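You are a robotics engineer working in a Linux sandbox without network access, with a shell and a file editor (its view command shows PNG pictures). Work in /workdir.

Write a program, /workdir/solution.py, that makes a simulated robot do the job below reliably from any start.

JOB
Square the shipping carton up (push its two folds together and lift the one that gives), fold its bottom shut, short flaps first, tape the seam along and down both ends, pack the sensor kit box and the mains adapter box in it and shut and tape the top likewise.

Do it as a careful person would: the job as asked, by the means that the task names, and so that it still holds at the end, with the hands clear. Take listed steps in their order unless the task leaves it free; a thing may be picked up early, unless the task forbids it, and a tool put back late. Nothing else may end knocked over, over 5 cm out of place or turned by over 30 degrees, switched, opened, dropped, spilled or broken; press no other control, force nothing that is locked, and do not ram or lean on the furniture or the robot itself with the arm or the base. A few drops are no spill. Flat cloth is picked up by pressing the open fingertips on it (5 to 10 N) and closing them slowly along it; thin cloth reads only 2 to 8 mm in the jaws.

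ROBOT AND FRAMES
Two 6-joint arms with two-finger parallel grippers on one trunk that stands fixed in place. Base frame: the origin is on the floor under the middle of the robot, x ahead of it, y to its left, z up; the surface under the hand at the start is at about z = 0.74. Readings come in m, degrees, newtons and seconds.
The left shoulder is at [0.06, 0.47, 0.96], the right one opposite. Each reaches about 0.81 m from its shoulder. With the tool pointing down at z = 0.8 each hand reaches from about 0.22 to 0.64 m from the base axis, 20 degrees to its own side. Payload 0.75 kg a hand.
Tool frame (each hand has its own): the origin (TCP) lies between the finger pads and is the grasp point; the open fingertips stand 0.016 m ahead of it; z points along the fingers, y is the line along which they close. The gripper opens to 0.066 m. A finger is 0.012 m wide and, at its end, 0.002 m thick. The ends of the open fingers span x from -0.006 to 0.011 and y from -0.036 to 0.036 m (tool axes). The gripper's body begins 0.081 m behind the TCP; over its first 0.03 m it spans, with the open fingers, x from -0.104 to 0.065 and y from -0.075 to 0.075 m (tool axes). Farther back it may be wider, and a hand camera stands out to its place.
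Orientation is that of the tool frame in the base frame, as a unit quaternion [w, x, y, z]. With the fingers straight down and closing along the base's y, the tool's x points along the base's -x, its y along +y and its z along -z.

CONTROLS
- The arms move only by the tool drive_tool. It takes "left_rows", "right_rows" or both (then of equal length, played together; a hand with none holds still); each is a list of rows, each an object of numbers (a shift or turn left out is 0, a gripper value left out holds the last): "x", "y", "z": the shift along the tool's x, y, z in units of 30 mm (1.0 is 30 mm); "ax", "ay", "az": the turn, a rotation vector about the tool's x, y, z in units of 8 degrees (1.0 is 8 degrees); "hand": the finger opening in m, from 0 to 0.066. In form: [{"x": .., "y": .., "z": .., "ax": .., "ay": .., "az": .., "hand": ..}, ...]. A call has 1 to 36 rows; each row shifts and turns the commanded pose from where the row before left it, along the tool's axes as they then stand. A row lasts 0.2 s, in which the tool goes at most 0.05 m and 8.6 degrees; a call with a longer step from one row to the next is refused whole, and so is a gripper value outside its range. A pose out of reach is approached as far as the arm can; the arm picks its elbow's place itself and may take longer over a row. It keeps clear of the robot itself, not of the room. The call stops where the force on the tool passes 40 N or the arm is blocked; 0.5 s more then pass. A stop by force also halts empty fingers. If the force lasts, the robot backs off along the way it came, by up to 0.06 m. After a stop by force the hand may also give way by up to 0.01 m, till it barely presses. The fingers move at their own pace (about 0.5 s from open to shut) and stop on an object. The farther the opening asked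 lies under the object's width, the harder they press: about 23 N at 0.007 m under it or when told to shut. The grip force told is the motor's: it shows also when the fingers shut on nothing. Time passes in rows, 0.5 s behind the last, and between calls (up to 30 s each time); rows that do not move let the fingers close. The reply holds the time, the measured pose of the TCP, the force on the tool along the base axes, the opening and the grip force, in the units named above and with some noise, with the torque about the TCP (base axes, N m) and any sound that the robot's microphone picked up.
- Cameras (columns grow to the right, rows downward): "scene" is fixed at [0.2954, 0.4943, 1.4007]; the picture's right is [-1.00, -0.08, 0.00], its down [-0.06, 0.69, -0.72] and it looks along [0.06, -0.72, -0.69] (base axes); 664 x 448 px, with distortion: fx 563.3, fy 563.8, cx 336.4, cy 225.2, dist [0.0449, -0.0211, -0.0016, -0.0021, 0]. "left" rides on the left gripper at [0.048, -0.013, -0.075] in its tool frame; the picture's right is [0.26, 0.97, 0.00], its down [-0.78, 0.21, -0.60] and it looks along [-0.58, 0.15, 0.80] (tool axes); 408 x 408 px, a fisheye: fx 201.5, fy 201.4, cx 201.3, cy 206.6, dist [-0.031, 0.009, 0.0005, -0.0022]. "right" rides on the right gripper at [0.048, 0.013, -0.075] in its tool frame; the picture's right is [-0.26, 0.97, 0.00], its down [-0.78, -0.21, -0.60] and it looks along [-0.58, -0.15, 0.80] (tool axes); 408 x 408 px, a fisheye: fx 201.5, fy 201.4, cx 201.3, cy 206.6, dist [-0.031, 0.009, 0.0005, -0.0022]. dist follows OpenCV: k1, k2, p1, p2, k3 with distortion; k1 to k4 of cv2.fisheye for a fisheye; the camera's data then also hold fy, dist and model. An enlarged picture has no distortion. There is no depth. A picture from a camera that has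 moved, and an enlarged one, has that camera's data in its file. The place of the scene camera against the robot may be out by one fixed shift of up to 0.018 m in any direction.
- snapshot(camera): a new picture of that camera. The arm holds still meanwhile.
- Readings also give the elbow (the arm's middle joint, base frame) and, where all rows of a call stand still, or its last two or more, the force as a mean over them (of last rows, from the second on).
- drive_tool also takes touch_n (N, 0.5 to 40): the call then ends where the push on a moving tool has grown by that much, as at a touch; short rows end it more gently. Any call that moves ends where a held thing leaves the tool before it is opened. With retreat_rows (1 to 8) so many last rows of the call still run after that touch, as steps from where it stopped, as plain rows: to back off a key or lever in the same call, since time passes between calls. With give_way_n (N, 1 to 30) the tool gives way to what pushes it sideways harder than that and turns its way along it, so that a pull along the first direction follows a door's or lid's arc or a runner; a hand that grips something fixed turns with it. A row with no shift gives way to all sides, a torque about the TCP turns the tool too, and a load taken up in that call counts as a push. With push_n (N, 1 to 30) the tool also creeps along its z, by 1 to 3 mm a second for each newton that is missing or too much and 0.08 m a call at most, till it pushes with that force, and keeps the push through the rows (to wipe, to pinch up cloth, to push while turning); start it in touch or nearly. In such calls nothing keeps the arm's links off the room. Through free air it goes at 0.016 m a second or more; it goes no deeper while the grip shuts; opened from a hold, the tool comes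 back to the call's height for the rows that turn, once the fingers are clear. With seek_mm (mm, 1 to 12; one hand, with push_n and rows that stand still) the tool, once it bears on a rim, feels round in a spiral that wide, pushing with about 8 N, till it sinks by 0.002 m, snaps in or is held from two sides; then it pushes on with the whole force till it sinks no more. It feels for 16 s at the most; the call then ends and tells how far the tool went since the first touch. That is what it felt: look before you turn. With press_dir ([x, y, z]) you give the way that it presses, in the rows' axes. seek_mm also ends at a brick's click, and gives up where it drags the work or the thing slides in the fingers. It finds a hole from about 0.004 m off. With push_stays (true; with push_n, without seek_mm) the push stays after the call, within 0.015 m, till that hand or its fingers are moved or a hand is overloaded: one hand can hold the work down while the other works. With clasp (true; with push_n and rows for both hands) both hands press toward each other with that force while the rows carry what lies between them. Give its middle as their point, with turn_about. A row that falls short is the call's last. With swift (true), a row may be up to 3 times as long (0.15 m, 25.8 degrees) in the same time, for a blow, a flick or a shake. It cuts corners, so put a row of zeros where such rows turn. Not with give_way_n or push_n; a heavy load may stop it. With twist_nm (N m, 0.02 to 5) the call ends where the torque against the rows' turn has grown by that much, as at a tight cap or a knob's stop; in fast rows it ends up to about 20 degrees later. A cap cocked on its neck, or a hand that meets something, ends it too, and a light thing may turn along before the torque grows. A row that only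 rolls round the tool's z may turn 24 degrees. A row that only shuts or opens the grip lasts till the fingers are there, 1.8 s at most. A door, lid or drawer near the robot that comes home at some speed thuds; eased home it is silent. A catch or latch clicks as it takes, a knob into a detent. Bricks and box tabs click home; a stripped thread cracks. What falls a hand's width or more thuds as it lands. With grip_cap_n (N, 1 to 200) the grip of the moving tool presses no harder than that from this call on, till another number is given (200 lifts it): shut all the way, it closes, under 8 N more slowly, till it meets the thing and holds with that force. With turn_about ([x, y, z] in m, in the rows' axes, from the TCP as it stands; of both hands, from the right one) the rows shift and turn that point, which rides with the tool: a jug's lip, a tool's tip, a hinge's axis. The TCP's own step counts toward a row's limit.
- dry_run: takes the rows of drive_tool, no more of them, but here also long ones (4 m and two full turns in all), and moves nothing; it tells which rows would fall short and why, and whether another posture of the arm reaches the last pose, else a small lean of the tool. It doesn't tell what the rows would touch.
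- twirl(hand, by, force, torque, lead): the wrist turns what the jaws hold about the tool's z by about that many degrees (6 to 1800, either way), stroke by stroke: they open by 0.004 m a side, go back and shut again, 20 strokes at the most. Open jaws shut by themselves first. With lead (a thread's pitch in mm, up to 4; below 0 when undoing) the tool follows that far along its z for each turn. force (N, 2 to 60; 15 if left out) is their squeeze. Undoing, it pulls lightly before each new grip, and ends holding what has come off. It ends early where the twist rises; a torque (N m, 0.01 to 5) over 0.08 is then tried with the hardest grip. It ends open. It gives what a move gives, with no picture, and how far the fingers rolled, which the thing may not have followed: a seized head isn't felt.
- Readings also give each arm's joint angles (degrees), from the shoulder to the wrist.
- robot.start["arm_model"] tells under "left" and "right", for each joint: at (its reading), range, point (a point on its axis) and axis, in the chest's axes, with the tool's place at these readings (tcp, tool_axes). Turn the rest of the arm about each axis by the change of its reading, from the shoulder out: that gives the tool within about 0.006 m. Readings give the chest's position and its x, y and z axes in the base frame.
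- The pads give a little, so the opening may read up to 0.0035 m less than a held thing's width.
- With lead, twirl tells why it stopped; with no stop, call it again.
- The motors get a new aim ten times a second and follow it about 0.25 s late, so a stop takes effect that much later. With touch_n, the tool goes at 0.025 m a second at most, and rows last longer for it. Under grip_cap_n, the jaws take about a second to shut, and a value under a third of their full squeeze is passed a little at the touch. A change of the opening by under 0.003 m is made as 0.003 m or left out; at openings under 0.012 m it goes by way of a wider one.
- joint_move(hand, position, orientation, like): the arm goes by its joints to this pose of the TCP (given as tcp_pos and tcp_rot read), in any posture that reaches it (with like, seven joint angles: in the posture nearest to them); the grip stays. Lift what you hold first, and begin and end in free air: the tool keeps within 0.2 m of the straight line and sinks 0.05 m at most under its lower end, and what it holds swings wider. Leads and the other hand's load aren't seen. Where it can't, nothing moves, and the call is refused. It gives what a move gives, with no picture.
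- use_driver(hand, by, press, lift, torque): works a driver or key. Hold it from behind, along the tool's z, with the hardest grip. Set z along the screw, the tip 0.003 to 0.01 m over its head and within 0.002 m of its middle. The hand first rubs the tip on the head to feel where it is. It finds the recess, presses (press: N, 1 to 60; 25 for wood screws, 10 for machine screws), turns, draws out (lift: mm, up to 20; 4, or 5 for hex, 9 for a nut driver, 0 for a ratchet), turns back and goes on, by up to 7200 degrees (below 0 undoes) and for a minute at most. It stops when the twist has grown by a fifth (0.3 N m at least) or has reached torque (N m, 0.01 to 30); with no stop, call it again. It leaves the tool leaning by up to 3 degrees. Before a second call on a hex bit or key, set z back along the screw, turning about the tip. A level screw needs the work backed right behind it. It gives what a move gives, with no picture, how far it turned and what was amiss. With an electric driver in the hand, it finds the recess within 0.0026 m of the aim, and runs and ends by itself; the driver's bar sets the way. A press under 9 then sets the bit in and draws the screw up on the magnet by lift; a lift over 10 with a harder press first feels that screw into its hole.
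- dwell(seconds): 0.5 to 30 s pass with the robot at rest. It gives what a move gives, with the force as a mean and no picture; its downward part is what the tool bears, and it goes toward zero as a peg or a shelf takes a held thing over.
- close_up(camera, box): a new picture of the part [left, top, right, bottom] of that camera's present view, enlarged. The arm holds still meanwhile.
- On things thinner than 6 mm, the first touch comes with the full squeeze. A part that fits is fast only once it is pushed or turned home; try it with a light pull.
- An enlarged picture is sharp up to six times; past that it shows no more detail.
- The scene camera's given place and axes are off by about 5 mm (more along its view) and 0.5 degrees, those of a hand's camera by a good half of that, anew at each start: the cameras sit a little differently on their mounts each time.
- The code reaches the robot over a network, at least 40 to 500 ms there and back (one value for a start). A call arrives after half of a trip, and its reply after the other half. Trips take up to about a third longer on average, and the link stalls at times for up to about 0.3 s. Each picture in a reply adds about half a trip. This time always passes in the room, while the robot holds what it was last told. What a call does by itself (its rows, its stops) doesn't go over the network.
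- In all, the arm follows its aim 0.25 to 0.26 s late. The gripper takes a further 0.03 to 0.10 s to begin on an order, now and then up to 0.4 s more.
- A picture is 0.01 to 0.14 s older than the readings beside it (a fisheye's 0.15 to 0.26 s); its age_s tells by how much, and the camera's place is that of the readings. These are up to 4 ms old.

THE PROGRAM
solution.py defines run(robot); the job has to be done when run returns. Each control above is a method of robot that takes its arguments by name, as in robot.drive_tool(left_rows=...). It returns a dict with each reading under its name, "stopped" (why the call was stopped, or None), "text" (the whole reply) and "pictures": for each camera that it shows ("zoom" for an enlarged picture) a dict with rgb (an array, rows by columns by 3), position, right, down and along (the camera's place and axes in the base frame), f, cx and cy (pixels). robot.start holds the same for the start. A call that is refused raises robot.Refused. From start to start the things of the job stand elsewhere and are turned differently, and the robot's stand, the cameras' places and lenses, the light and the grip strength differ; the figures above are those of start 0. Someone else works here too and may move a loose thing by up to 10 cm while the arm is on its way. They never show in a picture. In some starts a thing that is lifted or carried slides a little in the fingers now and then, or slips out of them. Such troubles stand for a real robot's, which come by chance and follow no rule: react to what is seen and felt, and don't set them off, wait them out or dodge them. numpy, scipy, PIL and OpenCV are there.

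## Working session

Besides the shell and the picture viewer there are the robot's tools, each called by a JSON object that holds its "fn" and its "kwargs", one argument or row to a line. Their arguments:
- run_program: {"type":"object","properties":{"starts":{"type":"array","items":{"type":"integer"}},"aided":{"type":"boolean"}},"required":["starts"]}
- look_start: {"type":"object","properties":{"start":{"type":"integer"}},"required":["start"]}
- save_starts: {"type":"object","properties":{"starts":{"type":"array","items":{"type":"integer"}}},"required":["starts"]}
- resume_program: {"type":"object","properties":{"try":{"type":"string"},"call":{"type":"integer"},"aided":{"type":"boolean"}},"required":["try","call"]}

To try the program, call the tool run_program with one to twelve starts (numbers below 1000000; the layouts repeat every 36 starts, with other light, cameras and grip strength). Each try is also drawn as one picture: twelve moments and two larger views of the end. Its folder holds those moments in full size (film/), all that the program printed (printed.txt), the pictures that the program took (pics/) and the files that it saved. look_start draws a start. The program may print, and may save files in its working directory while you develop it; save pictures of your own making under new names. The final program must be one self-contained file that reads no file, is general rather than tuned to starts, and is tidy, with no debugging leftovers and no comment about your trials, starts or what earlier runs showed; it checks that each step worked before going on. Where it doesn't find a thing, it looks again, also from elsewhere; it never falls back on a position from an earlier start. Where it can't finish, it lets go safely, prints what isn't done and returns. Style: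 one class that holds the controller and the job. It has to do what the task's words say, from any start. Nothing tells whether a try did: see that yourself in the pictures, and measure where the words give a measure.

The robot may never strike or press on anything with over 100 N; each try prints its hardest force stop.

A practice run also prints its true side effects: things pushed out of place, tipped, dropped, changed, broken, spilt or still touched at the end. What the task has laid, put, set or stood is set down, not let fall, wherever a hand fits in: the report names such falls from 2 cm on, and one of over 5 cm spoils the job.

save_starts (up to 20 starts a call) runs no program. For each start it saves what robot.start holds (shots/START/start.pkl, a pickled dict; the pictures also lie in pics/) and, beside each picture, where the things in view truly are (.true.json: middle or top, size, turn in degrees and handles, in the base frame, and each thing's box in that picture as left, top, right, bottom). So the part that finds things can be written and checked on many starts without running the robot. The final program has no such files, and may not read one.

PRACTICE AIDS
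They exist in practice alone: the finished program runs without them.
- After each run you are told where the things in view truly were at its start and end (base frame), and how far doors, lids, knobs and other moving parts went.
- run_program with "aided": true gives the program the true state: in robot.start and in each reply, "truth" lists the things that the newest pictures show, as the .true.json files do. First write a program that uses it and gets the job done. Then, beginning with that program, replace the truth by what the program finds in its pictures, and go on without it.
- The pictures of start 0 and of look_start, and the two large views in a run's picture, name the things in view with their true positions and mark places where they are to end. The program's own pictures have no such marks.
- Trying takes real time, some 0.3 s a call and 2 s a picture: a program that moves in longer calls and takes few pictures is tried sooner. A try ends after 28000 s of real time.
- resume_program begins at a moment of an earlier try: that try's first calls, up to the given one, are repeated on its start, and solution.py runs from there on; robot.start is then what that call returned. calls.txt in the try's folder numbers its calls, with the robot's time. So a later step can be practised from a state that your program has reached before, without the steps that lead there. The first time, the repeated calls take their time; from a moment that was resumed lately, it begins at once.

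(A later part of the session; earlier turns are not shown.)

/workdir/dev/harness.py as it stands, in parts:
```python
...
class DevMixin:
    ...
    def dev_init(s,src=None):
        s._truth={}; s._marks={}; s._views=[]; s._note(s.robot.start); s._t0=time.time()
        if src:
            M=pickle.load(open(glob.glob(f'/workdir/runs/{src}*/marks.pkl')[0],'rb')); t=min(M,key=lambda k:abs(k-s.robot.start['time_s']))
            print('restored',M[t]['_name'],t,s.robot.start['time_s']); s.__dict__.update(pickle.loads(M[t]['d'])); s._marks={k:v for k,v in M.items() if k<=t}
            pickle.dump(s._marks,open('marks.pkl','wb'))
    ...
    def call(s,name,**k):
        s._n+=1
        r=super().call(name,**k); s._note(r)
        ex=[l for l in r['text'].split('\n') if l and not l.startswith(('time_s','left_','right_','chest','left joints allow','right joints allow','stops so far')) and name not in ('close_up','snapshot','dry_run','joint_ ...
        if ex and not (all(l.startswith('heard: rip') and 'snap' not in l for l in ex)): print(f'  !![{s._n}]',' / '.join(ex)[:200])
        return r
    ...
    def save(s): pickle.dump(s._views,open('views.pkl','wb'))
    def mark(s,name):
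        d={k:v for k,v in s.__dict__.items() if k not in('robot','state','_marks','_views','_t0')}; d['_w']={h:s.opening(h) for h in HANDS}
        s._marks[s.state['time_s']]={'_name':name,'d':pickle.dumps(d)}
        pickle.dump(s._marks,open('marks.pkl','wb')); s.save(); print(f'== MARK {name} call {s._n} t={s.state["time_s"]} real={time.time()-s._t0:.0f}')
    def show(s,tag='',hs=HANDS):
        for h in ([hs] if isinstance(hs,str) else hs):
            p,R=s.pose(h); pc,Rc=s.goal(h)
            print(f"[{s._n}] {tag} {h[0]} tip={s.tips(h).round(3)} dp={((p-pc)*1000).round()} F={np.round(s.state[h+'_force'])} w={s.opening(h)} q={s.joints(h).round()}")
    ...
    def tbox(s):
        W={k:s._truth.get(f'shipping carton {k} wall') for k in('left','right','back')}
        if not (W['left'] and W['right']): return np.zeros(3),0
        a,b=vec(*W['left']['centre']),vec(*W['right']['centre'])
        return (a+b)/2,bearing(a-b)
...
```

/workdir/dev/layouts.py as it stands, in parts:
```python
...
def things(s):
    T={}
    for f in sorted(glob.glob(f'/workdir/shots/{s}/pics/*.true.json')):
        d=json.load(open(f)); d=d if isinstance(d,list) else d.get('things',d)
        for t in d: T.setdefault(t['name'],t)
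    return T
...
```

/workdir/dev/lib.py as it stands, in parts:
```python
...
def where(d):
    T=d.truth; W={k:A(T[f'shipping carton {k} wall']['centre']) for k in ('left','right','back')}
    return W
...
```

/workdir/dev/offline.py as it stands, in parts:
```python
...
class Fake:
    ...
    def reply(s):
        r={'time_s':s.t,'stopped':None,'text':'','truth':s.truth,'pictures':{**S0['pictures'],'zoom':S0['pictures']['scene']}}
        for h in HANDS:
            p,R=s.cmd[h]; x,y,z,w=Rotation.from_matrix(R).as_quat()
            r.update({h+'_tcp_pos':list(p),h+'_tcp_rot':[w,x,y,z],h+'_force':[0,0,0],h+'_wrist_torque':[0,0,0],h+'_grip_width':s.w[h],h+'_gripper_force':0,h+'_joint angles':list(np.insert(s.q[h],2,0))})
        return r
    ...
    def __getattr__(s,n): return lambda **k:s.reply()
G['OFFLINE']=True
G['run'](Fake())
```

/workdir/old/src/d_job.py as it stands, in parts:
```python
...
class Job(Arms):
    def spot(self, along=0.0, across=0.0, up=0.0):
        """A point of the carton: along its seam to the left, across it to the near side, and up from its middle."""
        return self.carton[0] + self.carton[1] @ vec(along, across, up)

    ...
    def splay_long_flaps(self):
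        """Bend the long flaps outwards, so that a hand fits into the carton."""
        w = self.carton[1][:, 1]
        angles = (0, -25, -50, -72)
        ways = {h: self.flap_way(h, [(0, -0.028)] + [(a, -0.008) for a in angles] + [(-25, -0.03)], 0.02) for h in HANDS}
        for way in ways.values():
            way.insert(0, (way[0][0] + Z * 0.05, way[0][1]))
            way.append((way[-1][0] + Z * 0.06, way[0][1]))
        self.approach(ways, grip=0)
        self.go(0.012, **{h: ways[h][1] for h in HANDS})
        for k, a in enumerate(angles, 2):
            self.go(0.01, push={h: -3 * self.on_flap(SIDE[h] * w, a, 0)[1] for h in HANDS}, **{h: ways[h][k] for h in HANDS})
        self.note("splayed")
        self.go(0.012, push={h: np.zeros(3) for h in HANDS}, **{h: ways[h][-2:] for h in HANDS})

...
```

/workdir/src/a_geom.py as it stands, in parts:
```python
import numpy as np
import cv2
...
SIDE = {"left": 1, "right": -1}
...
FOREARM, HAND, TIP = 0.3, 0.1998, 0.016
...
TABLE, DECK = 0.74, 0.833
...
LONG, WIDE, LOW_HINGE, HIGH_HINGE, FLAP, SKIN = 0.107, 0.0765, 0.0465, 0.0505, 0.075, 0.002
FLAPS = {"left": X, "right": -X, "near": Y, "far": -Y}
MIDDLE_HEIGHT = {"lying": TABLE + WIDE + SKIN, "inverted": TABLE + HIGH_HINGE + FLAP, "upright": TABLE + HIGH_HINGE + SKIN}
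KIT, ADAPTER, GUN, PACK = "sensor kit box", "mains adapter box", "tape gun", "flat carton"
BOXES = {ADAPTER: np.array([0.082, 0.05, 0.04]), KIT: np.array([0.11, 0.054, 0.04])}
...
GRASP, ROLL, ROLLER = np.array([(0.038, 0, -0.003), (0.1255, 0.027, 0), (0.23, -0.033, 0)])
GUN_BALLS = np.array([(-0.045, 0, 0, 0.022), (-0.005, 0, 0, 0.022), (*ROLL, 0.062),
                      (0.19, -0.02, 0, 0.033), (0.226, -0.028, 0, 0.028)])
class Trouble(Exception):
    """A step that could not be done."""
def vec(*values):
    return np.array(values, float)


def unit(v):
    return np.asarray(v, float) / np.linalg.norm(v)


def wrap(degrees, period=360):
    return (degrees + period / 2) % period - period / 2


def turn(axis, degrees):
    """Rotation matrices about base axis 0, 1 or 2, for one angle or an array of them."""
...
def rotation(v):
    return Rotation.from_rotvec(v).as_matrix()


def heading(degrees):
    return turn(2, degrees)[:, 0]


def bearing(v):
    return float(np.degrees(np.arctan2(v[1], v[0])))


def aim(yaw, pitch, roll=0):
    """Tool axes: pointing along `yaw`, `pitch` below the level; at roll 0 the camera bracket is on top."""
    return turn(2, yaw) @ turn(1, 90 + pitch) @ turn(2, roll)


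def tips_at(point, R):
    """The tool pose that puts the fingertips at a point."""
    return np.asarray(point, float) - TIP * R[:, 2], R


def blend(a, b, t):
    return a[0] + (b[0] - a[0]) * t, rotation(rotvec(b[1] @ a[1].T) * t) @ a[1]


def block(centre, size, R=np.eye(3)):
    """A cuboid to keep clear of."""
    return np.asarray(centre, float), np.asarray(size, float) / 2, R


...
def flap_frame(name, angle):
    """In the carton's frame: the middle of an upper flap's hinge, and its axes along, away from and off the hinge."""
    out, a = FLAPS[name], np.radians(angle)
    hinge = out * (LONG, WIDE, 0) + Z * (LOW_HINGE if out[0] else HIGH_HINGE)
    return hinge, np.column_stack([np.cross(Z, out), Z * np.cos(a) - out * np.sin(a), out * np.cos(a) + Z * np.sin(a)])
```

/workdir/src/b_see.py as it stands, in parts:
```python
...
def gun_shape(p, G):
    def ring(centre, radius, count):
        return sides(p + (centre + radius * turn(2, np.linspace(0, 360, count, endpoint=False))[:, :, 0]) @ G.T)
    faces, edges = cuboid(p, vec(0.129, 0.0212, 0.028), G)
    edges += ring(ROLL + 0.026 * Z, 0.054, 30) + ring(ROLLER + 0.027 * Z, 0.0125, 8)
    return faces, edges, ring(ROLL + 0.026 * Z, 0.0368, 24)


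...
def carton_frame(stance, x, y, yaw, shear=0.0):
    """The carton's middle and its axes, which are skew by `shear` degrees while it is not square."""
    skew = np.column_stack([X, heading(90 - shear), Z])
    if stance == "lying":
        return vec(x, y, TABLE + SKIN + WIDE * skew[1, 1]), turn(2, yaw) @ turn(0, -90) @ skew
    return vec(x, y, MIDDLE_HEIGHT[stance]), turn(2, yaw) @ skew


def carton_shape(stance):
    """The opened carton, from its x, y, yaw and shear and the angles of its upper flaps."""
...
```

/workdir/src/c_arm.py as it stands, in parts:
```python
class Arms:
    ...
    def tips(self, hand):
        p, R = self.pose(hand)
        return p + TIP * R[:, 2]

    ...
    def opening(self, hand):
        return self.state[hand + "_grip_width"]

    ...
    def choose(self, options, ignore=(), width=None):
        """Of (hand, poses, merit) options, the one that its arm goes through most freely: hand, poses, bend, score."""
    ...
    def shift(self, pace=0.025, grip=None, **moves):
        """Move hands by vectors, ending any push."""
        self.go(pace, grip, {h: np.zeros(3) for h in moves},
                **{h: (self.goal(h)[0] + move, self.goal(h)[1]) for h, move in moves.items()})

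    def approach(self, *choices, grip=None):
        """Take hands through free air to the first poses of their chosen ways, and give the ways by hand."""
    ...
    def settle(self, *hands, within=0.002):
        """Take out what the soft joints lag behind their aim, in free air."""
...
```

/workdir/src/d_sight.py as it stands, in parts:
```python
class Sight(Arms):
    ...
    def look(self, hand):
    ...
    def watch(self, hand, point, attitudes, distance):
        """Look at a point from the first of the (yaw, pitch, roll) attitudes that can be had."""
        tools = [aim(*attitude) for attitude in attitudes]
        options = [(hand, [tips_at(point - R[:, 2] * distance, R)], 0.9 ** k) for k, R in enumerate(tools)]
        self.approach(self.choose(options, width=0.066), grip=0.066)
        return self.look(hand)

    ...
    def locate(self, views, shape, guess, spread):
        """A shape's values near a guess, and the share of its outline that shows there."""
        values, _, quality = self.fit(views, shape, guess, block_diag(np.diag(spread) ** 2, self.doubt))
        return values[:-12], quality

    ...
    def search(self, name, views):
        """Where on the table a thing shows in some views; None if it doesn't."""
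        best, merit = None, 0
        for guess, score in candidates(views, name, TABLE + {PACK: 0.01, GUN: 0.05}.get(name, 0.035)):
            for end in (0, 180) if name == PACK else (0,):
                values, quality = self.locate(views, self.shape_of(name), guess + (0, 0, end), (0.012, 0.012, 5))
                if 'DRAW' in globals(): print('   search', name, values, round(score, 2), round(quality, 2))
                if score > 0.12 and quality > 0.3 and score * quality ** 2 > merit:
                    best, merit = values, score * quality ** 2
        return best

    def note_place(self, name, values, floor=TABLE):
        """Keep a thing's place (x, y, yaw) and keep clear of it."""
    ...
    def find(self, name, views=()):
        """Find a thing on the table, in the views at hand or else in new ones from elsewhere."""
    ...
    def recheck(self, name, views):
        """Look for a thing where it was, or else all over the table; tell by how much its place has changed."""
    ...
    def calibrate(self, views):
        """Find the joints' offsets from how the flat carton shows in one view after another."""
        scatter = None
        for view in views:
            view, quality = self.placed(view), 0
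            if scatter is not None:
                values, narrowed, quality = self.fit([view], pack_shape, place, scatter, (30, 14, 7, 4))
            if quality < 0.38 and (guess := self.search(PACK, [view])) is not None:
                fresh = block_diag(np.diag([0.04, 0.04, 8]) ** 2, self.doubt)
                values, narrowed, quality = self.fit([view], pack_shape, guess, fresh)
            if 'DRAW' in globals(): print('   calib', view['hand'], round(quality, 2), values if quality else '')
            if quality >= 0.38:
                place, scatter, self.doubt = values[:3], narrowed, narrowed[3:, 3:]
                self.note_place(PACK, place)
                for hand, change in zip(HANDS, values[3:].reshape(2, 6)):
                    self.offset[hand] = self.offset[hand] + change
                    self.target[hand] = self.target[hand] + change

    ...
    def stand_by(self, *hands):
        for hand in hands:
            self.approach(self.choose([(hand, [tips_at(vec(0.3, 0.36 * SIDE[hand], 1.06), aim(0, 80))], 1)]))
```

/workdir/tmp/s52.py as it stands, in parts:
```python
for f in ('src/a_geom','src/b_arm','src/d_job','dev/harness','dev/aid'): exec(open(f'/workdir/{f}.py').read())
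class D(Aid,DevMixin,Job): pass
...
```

```bash
cd /workdir; cat > src/e_job.py <<'E'
class Job(Sight):
    def __init__(self, robot):
        super().__init__(robot)
        self.stance, self.flaps, self.shear = "flat", dict.fromkeys(FLAPS, 0.0), 0.0

    def station(self):
        return float(np.clip(0.39, self.edge + 0.11, self.edge + 0.21))

    # ---- the two boxes

    def grips_on(self, name):
        centre, yaw = self.things[name]
        tools = [(aim(yaw + back, pitch, roll), 1 + pitch / 45) for back in (0, 180) for pitch in (90, 76, 62, 48)
                 for roll in (0, 180)]
        return [(h, [(centre + Z * up - R[:, 2] * off, R) for up, off in ((0.012, 0.08), (0.012, 0), (0.07, 0))], merit)
                for h in HANDS for R, merit in tools]

    def pick(self, name, grips):
        """Lift a box by the best of the grips that `grips(name)` offers; gives the hand and the box's pose in it."""
        for _ in range(4):
            choice = self.choose(grips(name), [name], 0.066)
            hand, way = choice[:2]
            before, yaw = self.things[name]
            self.approach(choice, grip=0.066)
            if self.recheck(name, [self.look(hand)]) < 0.02:
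                break
        else:
            raise Trouble(f"the {name} doesn't stay put")
        self.note("pick " + name)
        centre, now = self.things[name]
        swing = turn(2, wrap(now - yaw, 180))
        way = [(centre + swing @ (p - before), swing @ R) for p, R in way]
        self.go(0.015, **{hand: blend(way[0], way[1], 0.6)})
        self.settle(hand)
        self.go(0.01, **{hand: way[1]})
        self.grip(**{hand: 0.03})
        p, R = self.pose(hand)
        if abs(self.opening(hand) - BOXES[name][1]) > 0.005:
            self.grip(**{hand: 0.066})
            self.go(0.015, **{hand: way[0]})
            raise Trouble(f"the grip on the {name} missed")
        offset, axes = R.T @ (centre - p) * (1, 0, 1), way[1][1].T @ turn(2, now)
        self.load[hand] = np.array([(*(offset + axes[:, 0] * a), 0.032) for a in (-0.03, 0, 0.03)])
        del self.solids[name]
        self.go(0.012, **{hand: way[2]})
        return hand, offset, axes

    def release(self, hand, width=0.066):
        self.grip(**{hand: width})
        self.load[hand], self.working_point[hand] = np.zeros((0, 4)), TIP * Z

    def draw_nearer(self, name):
        """Draw a box that can't be gripped where it lies into the open, with a fingertip on its lid."""
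        centre, yaw = self.things[name]
        pull = 0.08 * unit(vec(self.station(), 0.05, centre[2]) - centre)
        options = []
        for h in HANDS:
            point = centre + Z * 0.02 + heading(yaw) * 0.015 * np.sign(heading(yaw) @ pull)
            for swing, pitch, roll in product((0, -25, 25), (47, 55, 70), (90, -90)):
                R = aim(bearing(point - self.shoulder[h]) + swing, pitch, roll)
                moves = (Z * 0.04, 0 * Z, pull, pull + Z * 0.05)
                options.append((h, [tips_at(point + move, R) for move in moves], 1))
        (hand, way), = self.approach(self.choose(options, [name], 0), grip=0).items()
        self.go(0.008, push={hand: -5 * Z}, **{hand: way[1]})
        self.go(0.008, **{hand: way[2]})
        self.go(0.012, push={hand: np.zeros(3)}, **{hand: way[3]})
        self.note_place(name, (*(centre + pull)[:2], yaw))
        self.shift(0.02, {hand: 0.066}, **{hand: -0.06 * way[3][1][:, 2]})
        self.find(name, [self.look(hand)])

    def park(self, name):
        """Set a box aside on the robot's deck, which clears the table and brings it within the left hand's reach."""
        for _ in range(3):
            if self.choose(self.grips_on(name), [name], 0.066)[3] > 3:
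                break
            self.draw_nearer(name)
        hand, offset, axes = self.pick(name, self.grips_on)
        spot = vec(0.10, 0.08, DECK + 0.02) if name == ADAPTER else vec(0.09, -0.02, DECK + 0.02)
        options = [(hand, [(spot + Z * up - R @ offset, R) for up in (0.06, 0.003, 0.07)], 1)
                   for yaw in range(0, 360, 30) for R in [turn(2, yaw) @ axes.T]]
        load, self.load[hand] = self.load[hand], np.zeros((0, 4))
        choice = self.choose(options)
        self.load[hand] = load
        way = self.approach(choice)[hand]
        self.go(0.008, **{hand: way[1]})
        self.release(hand)
        self.go(0.015, **{hand: way[2]})
        self.note_place(name, (*spot[:2], bearing(way[0][1] @ axes[:, 0])), DECK)
        self.stand_by(hand)

    # ---- opening the carton

    def see_pack(self):
        centre = self.things[PACK][0]
        attitudes = [(yaw, pitch) for pitch in (70, 58) for yaw in (55, 30, 80)]
        return self.recheck(PACK, [self.watch("right", centre, attitudes, 0.24)])

    def line_up_pack(self):
        """Slide the flat carton to the middle of the table, its folds to the left and right, under two fingertips."""
        gun, yaw = self.things[GUN]
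        goal = vec(self.station(), max(-0.09, (gun + turn(2, yaw) @ ROLL)[1] + 0.3), TABLE + 0.007)
        for _ in range(7):
            self.see_pack()
            self.note("pack")
            centre, yaw = self.things[PACK]
            move, swing = goal - centre, np.clip(wrap(-90 - yaw), -40, 40)
            if np.linalg.norm(move) < 0.025 and abs(swing) < 5:
                return
            choices = []
            for h in HANDS:
                options = []
                for turned, pitch, roll in product((0, 25, -25, 50), (75, 62, 50), (90, -90)):
                    out = heading(SIDE[h] * (90 + turned) - swing / 2)
                    arm = out * min((0.14, 0.085) / (abs(out @ turn(2, yaw))[:2] + 1e-6)) + Z * 0.001
                    points = [centre + arm + Z * 0.045, centre + arm]
                    points += [goal + turn(2, swing * share) @ arm for share in (0, 0.5, 1)]
                    R = aim(bearing(goal + arm - self.shoulder[h]), pitch, roll)
                    if points[1][0] > self.edge + 0.02:
                        options.append((h, [tips_at(p, R) for p in points + [points[-1] + Z * 0.05]], 1 - abs(turned) / 100))
                choices.append(self.choose(options, [PACK, "table"], 0))
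            ways = self.approach(*choices, grip=0)
            self.go(0.008, push={h: -5 * Z for h in HANDS}, **{h: ways[h][1] for h in HANDS})
            self.go(0.01, **{h: ways[h][2:-1] for h in HANDS})
            self.go(0.012, push={h: np.zeros(3) for h in HANDS}, **{h: ways[h][-1] for h in HANDS})
            self.note_place(PACK, (*goal[:2], yaw + swing))
            self.stand_by("left")
        raise Trouble("the flat carton doesn't slide into place")

    def square_up(self):
        """Push the folds together and lift the right one, which gives, until the walls stand past the square."""
        centre, yaw = self.things[PACK]
        u = heading(yaw)
        base = vec(*centre[:2], TABLE)
        stops = [(-0.197, 0.06), (-0.197, 0.001), (-0.182, 0.001), (-0.21, 0.02), (-0.22, 0.1)]
        options = [("left", [tips_at(base + u * along + Z * up, aim(yaw, pitch, roll)) for along, up in stops], merit)
                   for pitch, merit in ((52, 1), (60, 0.9)) for roll in (90, -90)]
        arc = [(0, 0.151, 12), (10, 0.151, 12), (20, 0.149, 12), (30, 0.146, 12), (45, 0.144, 8), (60, 0.14, 4),
               (80, 0.135, 2), (100, 0.13, 2), (118, 0.13, 2), (100, 0.15, 0), (70, 0.17, 0), (55, 0.2, 0)]
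        spokes = [u * np.cos(a) + Z * np.sin(a) for a in np.radians([stage[0] for stage in arc])]
        hinge = base + u * 0.03 + Z * 0.005
        points = [hinge + u * 0.17 + Z * 0.07, hinge + u * 0.17] + [hinge + s * stage[1] for s, stage in zip(spokes, arc)]
        pitches = np.interp([0, 0] + [stage[0] for stage in arc], (60, 110), (80, 88))
        lift = [tips_at(p, aim(yaw + 180, pitch)) for p, pitch in zip(points, pitches)]
        self.approach(self.choose([("right", lift, 1)], [PACK, "table"], 0.03), grip=0.03)
        stop = self.approach(self.choose(options, [PACK, "table"], 0), grip=0)["left"]
        self.go(0.01, push={"left": -3 * Z}, left=stop[1], right=lift[1])
        self.settle("right", within=0.001)
        for k, (spoke, (angle, _, force)) in enumerate(zip(spokes, arc), 2):
            push = {"left": force * u - 4 * Z, "right": -force * spoke if angle < 50 else -force * u}
            self.go(0.006 if angle < 50 and force else 0.012, push=push, left=stop[2], right=lift[k])
            self.note(f"pop {angle}")
        self.go(0.015, push={"left": np.zeros(3)}, left=stop[3:])
        del self.solids[PACK]
        self.place_carton("lying", *(centre - u * 0.075)[:2], yaw + 180, 28)
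        self.see_carton(0.012, 12)

    # ---- the opened carton

    def spot(self, along=0.0, across=0.0, up=0.0):
        """A point of the carton: along its seam to the left, across it to the near side, and up from its middle."""
        return self.carton[0] + self.carton[1] @ vec(along, across, up)

    def place_carton(self, stance, x, y, yaw, shear=0.0, **flaps):
        self.stance, self.place, self.shear = stance, vec(x, y, yaw), shear
        self.flaps.update(flaps)
        self.carton = centre, C = carton_frame(stance, x, y, yaw, shear if stance == "lying" else 0)
        if stance == "lying":
            self.solids["carton"] = block(centre, (2 * (LONG + abs(C[:, 1] @ C[:, 0]) * WIDE), 0.25, 2 * (centre[2] - TABLE)), turn(2, yaw))
            return
        top = centre[2] + HIGH_HINGE
        self.solids["carton"] = block((x, y, (top + TABLE) / 2), (2 * (LONG + SKIN), 2 * (WIDE + SKIN), top - TABLE), C)
        for name, angle in self.flaps.items():
            hinge, axes = flap_frame(name, angle)
            size = (2 * abs(axes[:, 0] @ (LONG, WIDE, 0)), FLAP, 2 * SKIN)
            self.solids[name] = block(centre + C @ (hinge + axes[:, 1] * FLAP / 2), size, C @ axes)

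    def carton_views(self):
        point = vec(*self.carton[0][:2], max(self.carton[0][2], 0.83))
        return [self.watch(h, point, [(-SIDE[h] * yaw, pitch) for pitch in (50, 60, 42) for yaw in (55, 40, 70)], 0.27)
                for h in HANDS]

    def see_carton(self, spread=0.008, shear=3, flaps=8, views=None):
        """Fit the carton's place and flaps to what the hands see, searching around if it isn't where it was."""
        views = views or self.carton_views()
        shape = carton_shape(self.stance)
        guess = np.r_[self.place, self.shear, list(self.flaps.values())]
        spreads = np.r_[spread, spread, 400 * spread, shear, [flaps] * 4]
        values, quality = self.locate(views, shape, guess, spreads)
        self.place_carton(self.stance, *values[:4], **dict(zip(FLAPS, values[4:])))
        self.seen(values, quality, guess)

    def clasp_ways(self, end, rolls, tool_roll, contact, pitches, gaps=(0.035, 0.035)):
        """Both hands' poses for clasping the short walls and rolling the carton over about its seam to a new place."""
        first, last = self.place[2], end[2]
        start = vec(*self.place[:2], MIDDLE_HEIGHT[self.stance])
        finish = vec(*end[:2], MIDDLE_HEIGHT["inverted" if self.stance == "lying" else "upright"] + 0.003)
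        a, b = (centre + turn(2, yaw) @ turn(0, roll) @ contact for centre, yaw, roll in zip((start, finish), (first, last), rolls))
        middle = vec(*(a + b)[:2] / 2, 0.915)
        stages = [(a + Z * 0.03, first, 0, gaps), (a, first, 0, gaps), (a, first, 0, (0, 0)), (a + Z * 0.04, first, 0, (0, 0))]
        stages += [(middle, (first + last) / 2, share, (0, 0)) for share in np.linspace(0, 1, 7)]
        stages += [(b + Z * 0.03, last, 1, (0, 0)), (b, last, 1, (0, 0)), (b, last, 1, (0.035, 0.035)), (b + Z * 0.05, last, 1, (0.05, 0.05))]
        ways = {h: [] for h in HANDS}
        for point, yaw, share, offs in stages:
            C = turn(2, yaw) @ turn(0, rolls[0] + (rolls[1] - rolls[0]) * share)
            pitch = pitches[0] + (pitches[1] - pitches[0]) * (1 - np.cos(np.pi * share)) / 2
            for h, off in zip(HANDS, offs):
                tool = C @ aim(90 + 90 * SIDE[h], pitch, tool_roll)
                ways[h].append(tips_at(point + C[:, 0] * SIDE[h] * (LONG + SKIN + off), tool))
        return ways

    def clasp(self, choices, width, force):
        """Go through both hands' ways, pressing the fingertips on the short walls from the third pose on."""
        ways = self.approach(*choices, grip=width)
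        count = len(ways["left"])
        for k in range(1, count):
            along = unit(ways["left"][k][0] - ways["right"][k][0]) * force * (2 <= k < count - 2)
            self.go(0.008 if k in (2, count - 3) else 0.016, push={h: -SIDE[h] * along for h in HANDS},
                    **{h: ways[h][k] for h in HANDS})
            if k in (2, 3, count - 4, count - 3): self.note(f"clasp {k}")

    def on_carton(self, hand, ways, width, merits=None):
        options = [(hand, way, merit) for way, merit in zip(ways, merits or [1] * len(ways))]
        return self.choose(options, ["carton", *FLAPS], width)

    def stand_up(self):
        """Clasp the lying carton square and stand it on its top flaps."""
        lean = WIDE * np.sin(np.radians(self.shear))
        self.place[:2] += heading(self.place[2])[:2] * lean
        end = (self.station(), 0.0, 90)
        ways = self.clasp_ways(end, (-90, 0), 0, vec(0, -0.014, 0), (0, 0), (0.02, 0.025 + 2 * lean))
        self.clasp([self.on_carton(h, [ways[h]], 0.05) for h in HANDS], 0.05, 8)
        self.place_carton("inverted", *end)
        self.see_carton(0.012, 8)

    def turn_over(self):
        end = (self.station(), 0.0, 90)
        options = [self.clasp_ways(end, (0, roll), tool_roll, vec(0, 0, -0.018), (8, -8))
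                   for roll in (180, -180) for tool_roll in (180, 0)]
        choices = max(([self.on_carton(h, [ways[h]], 0.05) for h in HANDS] for ways in options),
                      key=lambda pair: min(choice[3] for choice in pair))
        self.clasp(choices, 0.05, 6)
        self.place_carton("upright", *end, **dict.fromkeys(FLAPS, 0.0))
        self.see_carton(0.012)

    def carry_choices(self, start, end, lift):
        stages = [(0, 0.03, 0.04), (0, 0, 0.03), (0, 0, 0)] + [(share, lift, 0) for share in np.linspace(0, 1, 4)]
        stages += [(1, 0.001, 0), (1, 0.001, 0.03), (1, 0.04, 0.05)]
        frames = [(*carton_frame(self.stance, *(start + (end - start) * share)), up, off) for share, up, off in stages]
        return [self.on_carton(h, [[tips_at(p + C @ (SIDE[h] * (LONG + SKIN + off), 0, 0.015 + up), C @ aim(90 + 90 * SIDE[h], pitch, roll))
                                    for p, C, up, off in frames] for pitch in (15, 25, 35, 45) for roll in (90, -90)], 0)
                for h in HANDS]

    def carry(self, end, within=0.012):
        """Move the carton between two fingertips to a place (x, y, yaw); once it is packed, it slides."""
        for _ in range(3):
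            if np.linalg.norm((self.place - end) * (1, 1, 0.003)) < within:
                return
            self.clasp(self.carry_choices(self.place, vec(*end), 0.015 * (self.stance == "inverted")), 0, 4.5)
            self.place_carton(self.stance, *end)
            self.see_carton()

    # ---- flaps

    def on_flap(self, name, angle, radius, off=0.0):
        """A point off the outer face of an upper flap that is folded in by `angle`, and the way to push it in."""
        hinge, axes = flap_frame(name, angle)
        return self.spot(*(hinge + axes @ (0, radius, SKIN + off))), -self.carton[1] @ axes[:, 2]

    def crease_choice(self, hand):
        """A way to fold a short flap right down with one finger and pinch it against its wall, so that it stays."""
        t, w = self.carton[1].T[:2]
        out = t * SIDE[hand]
        stages = [(self.flaps[hand], 0.035, 22)] + [(a, 0.002, lean) for a, lean in zip(SHORT_FOLD, (22, 20, 16, 12, 8, 8))]
        ways = []
        for pitch in (72, 64):
            way = []
            for angle, off, lean in stages:
                R = rotation(np.cross(Z, out) * np.radians(lean)) @ aim(bearing(-w), pitch)
                finger = R[:, 1] * np.sign(R[:, 1] @ out) * 0.034
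                way.append(tips_at(self.on_flap(hand, angle, 0.045, off)[0] - w * 0.035 + finger, R))
            pinch = tips_at(self.spot(SIDE[hand] * (LONG - 0.002), -0.035, LOW_HINGE - 0.024), R)
            ways.append(way + [pinch, (pinch[0] + Z * 0.07 + out * 0.015, R), (pinch[0] + Z * 0.13 + out * 0.06, R)])
        return self.on_carton(hand, ways, 0.066, [1, 0.8])

    def flap_choice(self, hand, name, stages, shift, radius=0.056):
        """A way for closed fingertips, coming from their own side, through (angle, distance off) stages at a flap."""
        t = self.carton[1][:, 0]
        points = [self.on_flap(name, angle, radius, off)[0] + shift for angle, off in stages]
        attitudes = list(product((0, 15, -15), (52, 44, 62))) if name in ("near", "far") else list(product((0, 12, -12), (42, 34)))
        rolls = (0,) if name in ("near", "far") else (90, -90)
        ways = [[tips_at(p, aim(bearing(-SIDE[hand] * t) + swing, pitch, roll)) for p in points]
                for swing, pitch in attitudes for roll in rolls]
        return self.on_carton(hand, ways, 0, [0.97 ** k for k in range(len(ways))])

    def fold(self, ways, names, angles, force=3.0):
        """Go on through the hands' ways, each hand pushing its flap in through its row of angles."""
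        for k in range(len(next(iter(angles.values())))):
            self.go(0.01, push={h: force * self.on_flap(names[h], min(angles[h][k], 90), 0)[1] for h in names},
                    **{h: ways[h][k + 1] for h in names})

    def fold_short_flaps(self, packed):
        """Fold the short flaps in. Over the boxes the right one can't be creased, so its hand goes on holding it."""
        w = self.carton[1][:, 1]
        creasing = HANDS[:1] if packed else HANDS
        angles = {h: SHORT_FOLD if h in creasing else (0, 25, 50, 75, 90, 98) for h in HANDS}
        ways = {}
        for h in HANDS:
            stages = [(self.flaps[h], 0.035)] + [(a, 0.001) for a in angles[h]]
            choice = self.crease_choice(h) if h in creasing else self.flap_choice(h, h, stages, -0.035 * w, 0.042)
            ways.update(self.approach(choice, grip=0.066 * (h in creasing)))
        self.fold(ways, {h: h for h in HANDS}, angles, 4)
        self.note("short down")
        self.go(0.01, {h: 0.02 for h in creasing}, {h: np.zeros(3) for h in creasing}, **{h: ways[h][-3] for h in creasing})
        self.grip(**{h: 0.004 for h in creasing})
        self.note("pinched")
        self.grip(**{h: 0.066 for h in creasing})
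        self.go(0.02, **{h: ways[h][-2:] for h in creasing})
        self.place_carton(self.stance, *self.place, left=100, right=100)

    def long_flap_choice(self, hand):
        name = "near" if hand == "left" else "far"
        angles = np.linspace(min(self.flaps[name], 20), 93, 7)
        stages = [(angles[0], 0.03)] + [(a, 0.003) for a in angles] + [(65, 0.004), (40, 0.015), (25, 0.05)]
        return name, angles, self.flap_choice(hand, name, stages, self.carton[1][:, 0] * SIDE[hand] * 0.014)

    def fold_long_flaps(self, packed):
        """Fold the long flaps down. They spring back halfway, where they still keep the short ones in."""
        ways = {}
        for hands in (["left"], ["right"]) if packed else (HANDS,):
            if hands == ["right"]:
                self.shift(0.015, right=0.03 * Z - 0.07 * self.carton[1][:, 0])
            names, angles, choices = zip(*map(self.long_flap_choice, hands))
            ways.update(self.approach(*choices, grip=0))
            self.fold(ways, dict(zip(hands, names)), dict(zip(hands, angles)))
            self.place_carton(self.stance, *self.place, **dict.fromkeys(names, 90))
            self.note("long down")
        self.go(0.012, push={h: np.zeros(3) for h in HANDS}, **{h: ways[h][-3:] for h in HANDS})
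        self.place_carton(self.stance, *self.place, near=48, far=48)
        self.see_carton()

    def splay_long_flaps(self):
        """Bend the long flaps outwards, so that a hand fits into the carton."""
        names, angles = {"left": "near", "right": "far"}, (0, -25, -50, -72)
        stages = [(0, -0.03)] + [(a, -0.007) for a in angles] + [(-25, -0.03)]
        choices = []
        for h in HANDS:
            hand, way, bend, score = self.flap_choice(h, names[h], stages, self.carton[1][:, 0] * SIDE[h] * 0.012)
            if hand is None:
                raise Trouble("the flaps are out of reach")
            choices.append((hand, [(way[0][0] + Z * 0.05, way[0][1])] + way, bend, score))
        ways = {h: way[1:] for h, way in self.approach(*choices, grip=0).items()}
        self.go(0.012, **{h: ways[h][0] for h in HANDS})
        self.fold(ways, names, {h: angles for h in HANDS}, -2.5)
        self.go(0.012, push={h: np.zeros(3) for h in HANDS}, **{h: ways[h][-1] for h in HANDS})
        self.shift(0.02, **{h: Z * 0.06 + SIDE[h] * 0.02 * self.carton[1][:, 0] for h in HANDS})
        self.place_carton(self.stance, *self.place, near=-26, far=-26)
        self.see_carton()

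    # ---- packing

    def deck_grips(self, name):
        centre, yaw = self.things[name]
        return [("left", [(centre + Z * up, aim(yaw + back, 83)) for up in (0.09, 0.021, 0.08)], 1) for back in (0, 180)]

    def pack(self, name):
        """Take a box from the deck and set it down in the carton, across the seam."""
        _, offset, _ = self.pick(name, self.deck_grips)
        w = self.carton[1][:, 1]
        way = []
        for along, height, lean in SET_DOWN[name]:
            R = rotation(w * np.radians(lean)) @ aim(bearing(-w), 83)
            way.append((vec(*self.spot(along)[:2], TABLE + height) - R @ offset, R))
        load, self.load["left"] = self.load["left"], np.zeros((0, 4))
        choice = self.on_carton("left", [way], 0.066)
        self.load["left"] = load
        self.approach(choice)
        for pose in way[1:]:
            self.go(0.008, left=pose)
            self.note("lower " + name)
        self.release("left")
        self.go(0.01, left=way[-2::-1])
E
cat > src/f_tape.py <<'E'
class Tape(Job):
    # ---- taping

    def gun_choice(self):
        centre, yaw = self.things[GUN]
        G = turn(2, yaw)
        options = [("right", [(centre + G @ GRASP + Z * up, turn(2, skew) @ G @ GUN_TOOL) for up in (0.07, 0, 0.1)],
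                    0.9 ** abs(skew)) for skew in (0, 3, -3, 6, -6, 9, -9)]
        return self.choose(options, [GUN, "handle", "table"], 0.06)

    def hold_gun(self, offset, axes):
        self.gun_in_hand = offset, axes
        self.load["right"] = np.c_[offset + GUN_BALLS[:, :3] @ axes.T, GUN_BALLS[:, 3]]
        self.working_point["right"] = offset + axes @ ROLLER

    def see_gun_in_hand(self):
        """Measure how the gun sits in the fingers."""
        view = dict(self.look("right"), slopes=np.zeros((6, 12)))
        (p, R), (offset, axes) = self.pose("right"), self.gun_in_hand

        def held(v):
            spin = axes @ rotation(np.radians(v[3:]))
            return offset + axes @ (v[:3] + GRASP) - spin @ GRASP, spin

        values, quality = self.locate([view], lambda v: gun_shape(p + R @ held(v)[0], R @ held(v)[1]),
                                      np.zeros(6), (0.004, 0.001, 0.003, 1.5, 4, 1.5))
        if 'DRAW' in globals(): print('   in hand', values * (1000, 1000, 1000, 1, 1, 1), round(quality, 2))
        if quality > 0.5:
            self.hold_gun(*held(values))

    def take_gun(self):
        for _ in range(4):
            self.approach(self.gun_choice(), grip=0.06)
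            if self.recheck(GUN, [self.look("right")]) < 0.02:
                break
        self.note("pick " + GUN)
        way = self.gun_choice()[1]
        self.go(0.015, right=blend(way[0], way[1], 0.6))
        self.settle("right")
        self.go(0.01, right=way[1])
        self.settle("right")
        self.grip(right=0)
        if abs(self.opening("right") - 0.0215) > 0.004:
            self.grip(right=0.06)
            self.go(0.015, right=way[0])
            raise Trouble("the grip on the tape gun missed")
        self.hold_gun(-GUN_TOOL.T @ GRASP, GUN_TOOL.T)
        del self.solids[GUN], self.solids["handle"]
        self.go(0.01, right=way[2])
        self.see_gun_in_hand()

    def return_gun(self):
        centre, yaw = self.things[GUN]
        offset, axes = self.gun_in_hand
        tools = [(turn(2, yaw + skew) @ axes.T, 0.9 ** abs(skew)) for skew in (0, 3, -3, 6, -6, 9, -9)]
        options = [("right", [(centre - R @ offset + Z * up, R) for up in (0.08, 0.002, 0.08)], merit) for R, merit in tools]
        load, self.load["right"] = self.load["right"], np.zeros((0, 4))
        choice = self.choose(options, ["table"], 0.06)
        self.load["right"] = load
        way = self.approach(choice)["right"]
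        self.go(0.008, right=way[1], push={"right": -2 * Z})
        self.release("right", 0.06)
        self.go(0.015, right=way[2], push={"right": np.zeros(3)})
        self.note_place(GUN, (*centre[:2], bearing(way[0][1] @ axes[:, 0])))

    def roller_at(self, along, up, lean):
        """The right hand's pose with the roller's axle at a place over the seam and the handle leaning ahead."""
        t, w = self.carton[1].T[:2]
        offset, axes = self.gun_in_hand
        tool = rotation(w * np.radians(lean)) @ np.column_stack([-Z, -t, w]) @ axes.T
        return self.spot(along, 0, up) - tool @ (offset + axes @ ROLLER), tool

    def holding_choice(self):
        """A way for the left hand to press both long flaps down, then to move aside and hold the carton by its rim."""
        yaw = self.place[2] + 180
        ways = [[tips_at(self.spot(along, across, HIGH_HINGE + SKIN + up), aim(yaw + swing, pitch))
                 for along, across, up, swing, pitch in ((0.01, 0, 0.08, 0, first), (0.01, 0, 0.04, 0, first), (0.01, 0, 0, 0, first),
                                                         (0.01, 0, 0.03, 0, first), (0.07, -0.03, 0.048, 0, first),
                                                         (0.055, -0.052, 0.033, -48, 45), (0.055, -0.052, 0, -48, 45),
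                                                         (0.055, -0.06, 0.05, -48, 45))] for first in (50, 57, 44)]
        return self.on_carton("left", ways, 0.06, [1, 0.9, 0.8])

    def taping_choice(self):
        return self.on_carton("right", [[self.roller_at(*stage[:3]) for stage in TAPE_ON + TAPE_OFF]], 0.02)

    def taping_place(self):
        """The place and turn of the carton at which both arms can best tape it."""
        start, best = self.place.copy(), (0, None)
        self.gun_in_hand = -GUN_TOOL.T @ GRASP, GUN_TOOL.T
        for yaw, y, x in product((125, 118, 132), (-0.12, -0.09, -0.15), self.station() + vec(0, 0.025, -0.025)):
            self.place_carton(self.stance, x, y, yaw)
            score = min(self.taping_choice()[3], self.holding_choice()[3], 8)
            if score > best[0]:
                score = min(score, *(choice[3] for choice in self.carry_choices(start, self.place, 0.01)))
                if 'DRAW' in globals(): print('   station', self.place, round(score, 1))
                best = max(best, (score, (x, y, yaw)), key=lambda option: option[0])
            if best[0] >= 8:
                break
        self.place_carton(self.stance, *start)
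        if best[1] is None:
            raise Trouble("no room to tape the carton")
        return best[1]

    def roll(self, stages):
        t = self.carton[1][:, 0]
        for along, up, lean, ahead, upward in stages:
            self.go(0.006, right=self.roller_at(along, up, lean), push={"right": ahead * t + upward * Z})
            self.note(f"roll {along} {up} {lean}")

    def tape(self):
        """Lay one strip up the right end, along the seam and down the left end, and cut it there."""
        hold = self.approach(self.holding_choice(), grip=0.06)["left"]
        self.go(0.01, left=hold[1])
        self.go(0.008, left=hold[2], push={"left": -12 * Z})
        self.place_carton(self.stance, *self.place, near=90, far=90)
        self.note("held")
        self.approach(self.taping_choice())
        self.see_gun_in_hand()
        self.roll(TAPE_ON[1:])
        self.go(0.015, left=hold[3], push={"left": np.zeros(3)})
        self.go(0.015, {"left": 0}, left=hold[4:6])
        self.go(0.008, left=hold[6], push={"left": -11 * Z})
        self.roll(TAPE_OFF)
        self.go(0.015, left=hold[7], push={"left": np.zeros(3)})
E
cat >> src/a_geom.py <<'E'


GUN_TOOL = aim(0, 51, 180)
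SHORT_FOLD = (0, 25, 50, 75, 100, 122)
# How a box goes in: its middle along the seam and over the table, and how far the hand leans to the left.
SET_DOWN = {ADAPTER: [(-0.03, 0.22, 18), (-0.035, 0.08, 18), (-0.052, 0.045, 18)],
            KIT: [(-0.015, 0.22, 14), (0, 0.13, 5), (0.015, 0.08, 0), (0.015, 0.047, 0), (0, 0.044, 0), (0, 0.028, 0)]}
# The roller's way: its axle along the seam and up, the gun's lean ahead, and the push along the seam and up (N).
TAPE_ON = [(-0.16, 0.002, -20, 0, 0), (-0.135, 0.002, -20, 0, 0), (-0.1213, 0.002, -20, 2.5, 0), (-0.1213, 0.05, -20, 2.5, 3),
           (-0.1213, 0.07, -20, 0.5, 4), (-0.1, 0.072, -15, 3, 1), (-0.095, 0.0648, -10, 3, -5), (-0.07, 0.0648, 0, 3, -6),
           (-0.04, 0.0648, 15, 3, -6)]
TAPE_OFF = [(0.07, 0.0648, 28, 0.5, -5), (0.1, 0.0648, 38, 0.5, -4), (0.115, 0.061, 46, 0, -2), (0.1218, 0.048, 53, -1, -1),
            (0.1213, 0.044, 56, -4.5, -1), (0.1213, 0.008, 57, -4.5, 0), (0.1213, 0.008, 35, -4, 0), (0.1213, -0.025, 35, -4, -3),
            (0.16, -0.02, 35, 0, 0), (0.18, 0.04, 40, 0, 0)]
E
sed -i 's/^import numpy as np/from itertools import product\n\nimport numpy as np/' src/a_geom.py
cat > dev/aid.py <<'E'
class Aid:
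    verbose=()
    use_truth=True
    def note(s,tag):
        if tag.startswith('pick '): print('  ',s.err(tag[5:])); return
        if tag=='pack': print('  ',s.err(PACK),s.things[PACK]); return
        if not any(tag.startswith(v) for v in s.verbose): return
        if tag.startswith('roll'): return s.true_roller(tag)
        s.fl(tag); s.show(tag)
        if tag.startswith('lower'): b=s._truth[tag[6:]]; print('    box',((vec(*b['centre'])-s.carton[0])@s.carton[1]*1000).round(),b['tilt'])
    def true_carton(s,stance=None,T=None,near=None):
        T=T or s._truth; stance=stance or s.stance; near=s.place[2] if near is None else near
        g=lambda k,f='centre':np.array(T['shipping carton '+k][f])
        t=g('left wall')-g('right wall'); c=(g('left wall')+g('right wall'))/2; yaw=bearing(t)
        swap=abs(wrap(yaw-near))>90; yaw=near+wrap(yaw-near,180)
        part='top' if stance=='upright' else 'bottom'
        a={k:float(T.get(f'shipping carton {k} {part} flap',{}).get('now',np.nan)) for k in('left','right','front','back')}
        front=(g('back wall')-c)@heading(yaw+90)<0 if stance!='lying' else True
        b=g('back wall')-c; sh=np.degrees(np.arcsin(np.clip(b@heading(yaw)/WIDE,-1,1)))*(-1 if front else 1)
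        return vec(c[0],c[1],yaw,sh,a['right' if swap else 'left'],a['left' if swap else 'right'],a['front' if front else 'back'],a['back' if front else 'front'])
    def seen(s,values,quality,guess):
        for i,im in enumerate(OUT): cv2.imwrite(f'fit{s._n}_{i}.png',im)
        try: t=s.true_carton()
        except KeyError: print(f'[{s._n}] carton',s.stance,values.round(3),round(quality,2)); return
        if 'OFFLINE' in globals(): s.place_carton(s.stance,*guess[:4],**dict(zip(FLAPS,guess[4:]))); return
        k=vec(1000,1000,1,1,1,1,1,1)
        print(f'[{s._n}] carton',s.stance,'true',t.round(3)[:2],t[2:].round(),'guess-',((guess-t)*k).round(),'fit-',((values-t)*k).round(),round(quality,2))
        s._views[-1]['carton']=(s.stance,guess,t)
        if s.use_truth and (np.abs((values-t)*k)[:3].max()>6 or np.nanmax(np.abs(values-t)[3:])>12):
            print('    USING TRUTH'); t=np.where(np.isnan(t),guess,t); s.place_carton(s.stance,*t[:4],**dict(zip(FLAPS,t[4:])))
    def true_roller(s,tag=''):
        s.call('snapshot',camera='scene'); g=s.T('red tape gun'); H=vec(*g['handles'][0]); p,R=s.pose('right'); G=R@s.gun_in_hand[1]
        a=G@unit((0.0933,0.0172,0)); b=unit(vec(*g['centre'])-H); G2=rotation(np.cross(a,b))@G
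        r=H+G2@ROLLER; nom=p+R@s.working_point['right']; c,y=s.tbox(); C=turn(2,s.place[2]+wrap(y-s.place[2],180))
        print(f'[{s._n}]',tag,'true',((r-c)@C*1000).round(),'read',((nom-s.carton[0])@s.carton[1]*1000).round(),'F',np.round(vec(*s.state['right_force'])@C),'carton',((c-s.carton[0])@C*1000).round(),round(wrap(y-s.place[2],180)))
E
cat > dev/all.py <<'E'
for f in ('src/a_geom','src/b_see','src/c_arm','src/d_sight','src/e_job','src/f_tape','dev/harness','dev/aid'): exec(compile(open(f'/workdir/{f}.py').read(),f'/workdir/{f}.py','exec'))
import traceback
class D(Aid,DevMixin,Tape):
    def steps(d):
        def fold(p): d.fold_short_flaps(p); d.fold_long_flaps(p)
        return [('survey',d.survey),('parkA',lambda:d.park(ADAPTER)),('parkK',lambda:d.park(KIT)),('lined',d.line_up_pack),('popped',d.square_up),('stood',d.stand_up),
          ('centred',lambda:d.carry((d.station(),0,90),0.025)),('shut1',lambda:fold(False)),('carried1',lambda:d.carry(d.taping_place())),('gun1',d.take_gun),('taped1',d.tape),('back1',lambda:(d.return_gun(),d.see_carton())),
          ('carried2',lambda:d.carry((d.station(),0,90))),('flipped',d.turn_over),('splayed',d.splay_long_flaps),('A',lambda:(d.pack(ADAPTER),d.see_carton())),('K',lambda:(d.pack(KIT),d.see_carton())),
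          ('shut2',lambda:fold(True)),('carried3',lambda:d.carry(d.taping_place())),('gun2',d.take_gun),('taped2',d.tape),('back2',lambda:(d.return_gun(),d.see_carton()))]
    def do(d,after=None,upto=None):
        S=d.steps(); N=[n for n,_ in S]
        try:
            for n,f in S[N.index(after)+1 if after else 0:N.index(upto)+1 if upto else None]: f(); d.mark(n)
        except Exception: print(''.join(traceback.format_exc().splitlines(True)[-9:])); d.save()
E
sed -i "s/^                if 'DRAW' in globals(): print('   search'/                if 'LOUD' in globals(): print('   search'/; s/if 'DRAW' in globals(): print('   calib'/if 'LOUD' in globals(): print('   calib'/" src/d_sight.py
cat > solution.py <<'E'
exec(open('/workdir/dev/all.py').read())
def run(robot):
    d=D(robot); d.dev_init(); d.verbose=('pop','clasp')
    d.do(None,'stood')
E
cat > tmp/off1.py <<'E'
import re
s=open('/workdir/dev/offline.py').read()
E
python3 - <<'E'
s=open('/workdir/dev/offline.py').read()
s=s.replace("G['OFFLINE']=True\n","""G['OFFLINE']=True
if 'D' in G and len(sys.argv)>3:
    D=G['D']; F=Fake(); d=D(F); d.dev_init(sys.argv[1])
    d.recheck=lambda n,v:0; d.find=lambda n,v=():None; d.see_gun_in_hand=lambda:None; d.locate=lambda v,s,g,sp:(np.array(g,float),1); d.mark=lambda n:print('mark',n,round(F.t))
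    d.look=lambda h:None; d.seen=lambda *a:None; d.note=lambda t:None; d.save=lambda:None
    def grip(**k):
        for h,w in k.items():
            near=min((n for n in d.things if n!=G['PACK']),key=lambda n:np.linalg.norm(d.things[n][0]-d.tips(h)))
            F.w[h]=w if w>0.04 else 0.0215 if near==G['GUN'] else G['BOXES'][near][1]
        d.state=F.reply()
    d.grip=grip; d.do(sys.argv[2],sys.argv[3]); sys.exit()
""")
open('/workdir/dev/offline.py','w').write(s)
E
time python3 dev/offline.py 059 survey back2
```

```text
restored survey 66.8 66.8
mark parkA 100
mark parkK 148
mark lined 186
mark popped 243
mark stood 290
mark centred 290
mark shut1 341
   station [  0.39  -0.12 125.  ] 8
mark carried1 380
mark gun1 403
mark taped1 469
mark back1 508
mark carried2 544
mark flipped 601
mark splayed 630
mark A 670
mark K 715
mark shut2 780
   station [  0.39  -0.12 125.  ] 8
mark carried3 817
mark gun2 840
mark taped2 909
mark back2 948
real	0m11.407s
user	0m11.368s
sys	0m0.088s
```

```bash
cd /workdir; cat > go.sh <<'E'
#!/bin/bash
# go.sh SRC AFTER UPTO [verbose] [extra python]
cat > /workdir/solution.py <<F
exec(open('/workdir/dev/all.py').read())
def run(robot):
    d=D(robot); d.dev_init(${1:+'$1'}); d.verbose=tuple('$4'.split())
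    $5
    d.do(${2:+'$2'}${2:+ }$( [ -z "$2" ] && echo None ),${3:+'$3'}$( [ -z "$3" ] && echo None ))
    $6
F
mkdir -p /workdir/hist; cat /workdir/src/*.py > /workdir/hist/$(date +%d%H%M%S).py
E
chmod +x go.sh; ./go.sh 059 survey stood "pop clasp"; cat solution.py
```

```text
exec(open('/workdir/dev/all.py').read())
def run(robot):
    d=D(robot); d.dev_init('059'); d.verbose=tuple('pop clasp'.split())
    
    d.do('survey' ,'stood')
    
```

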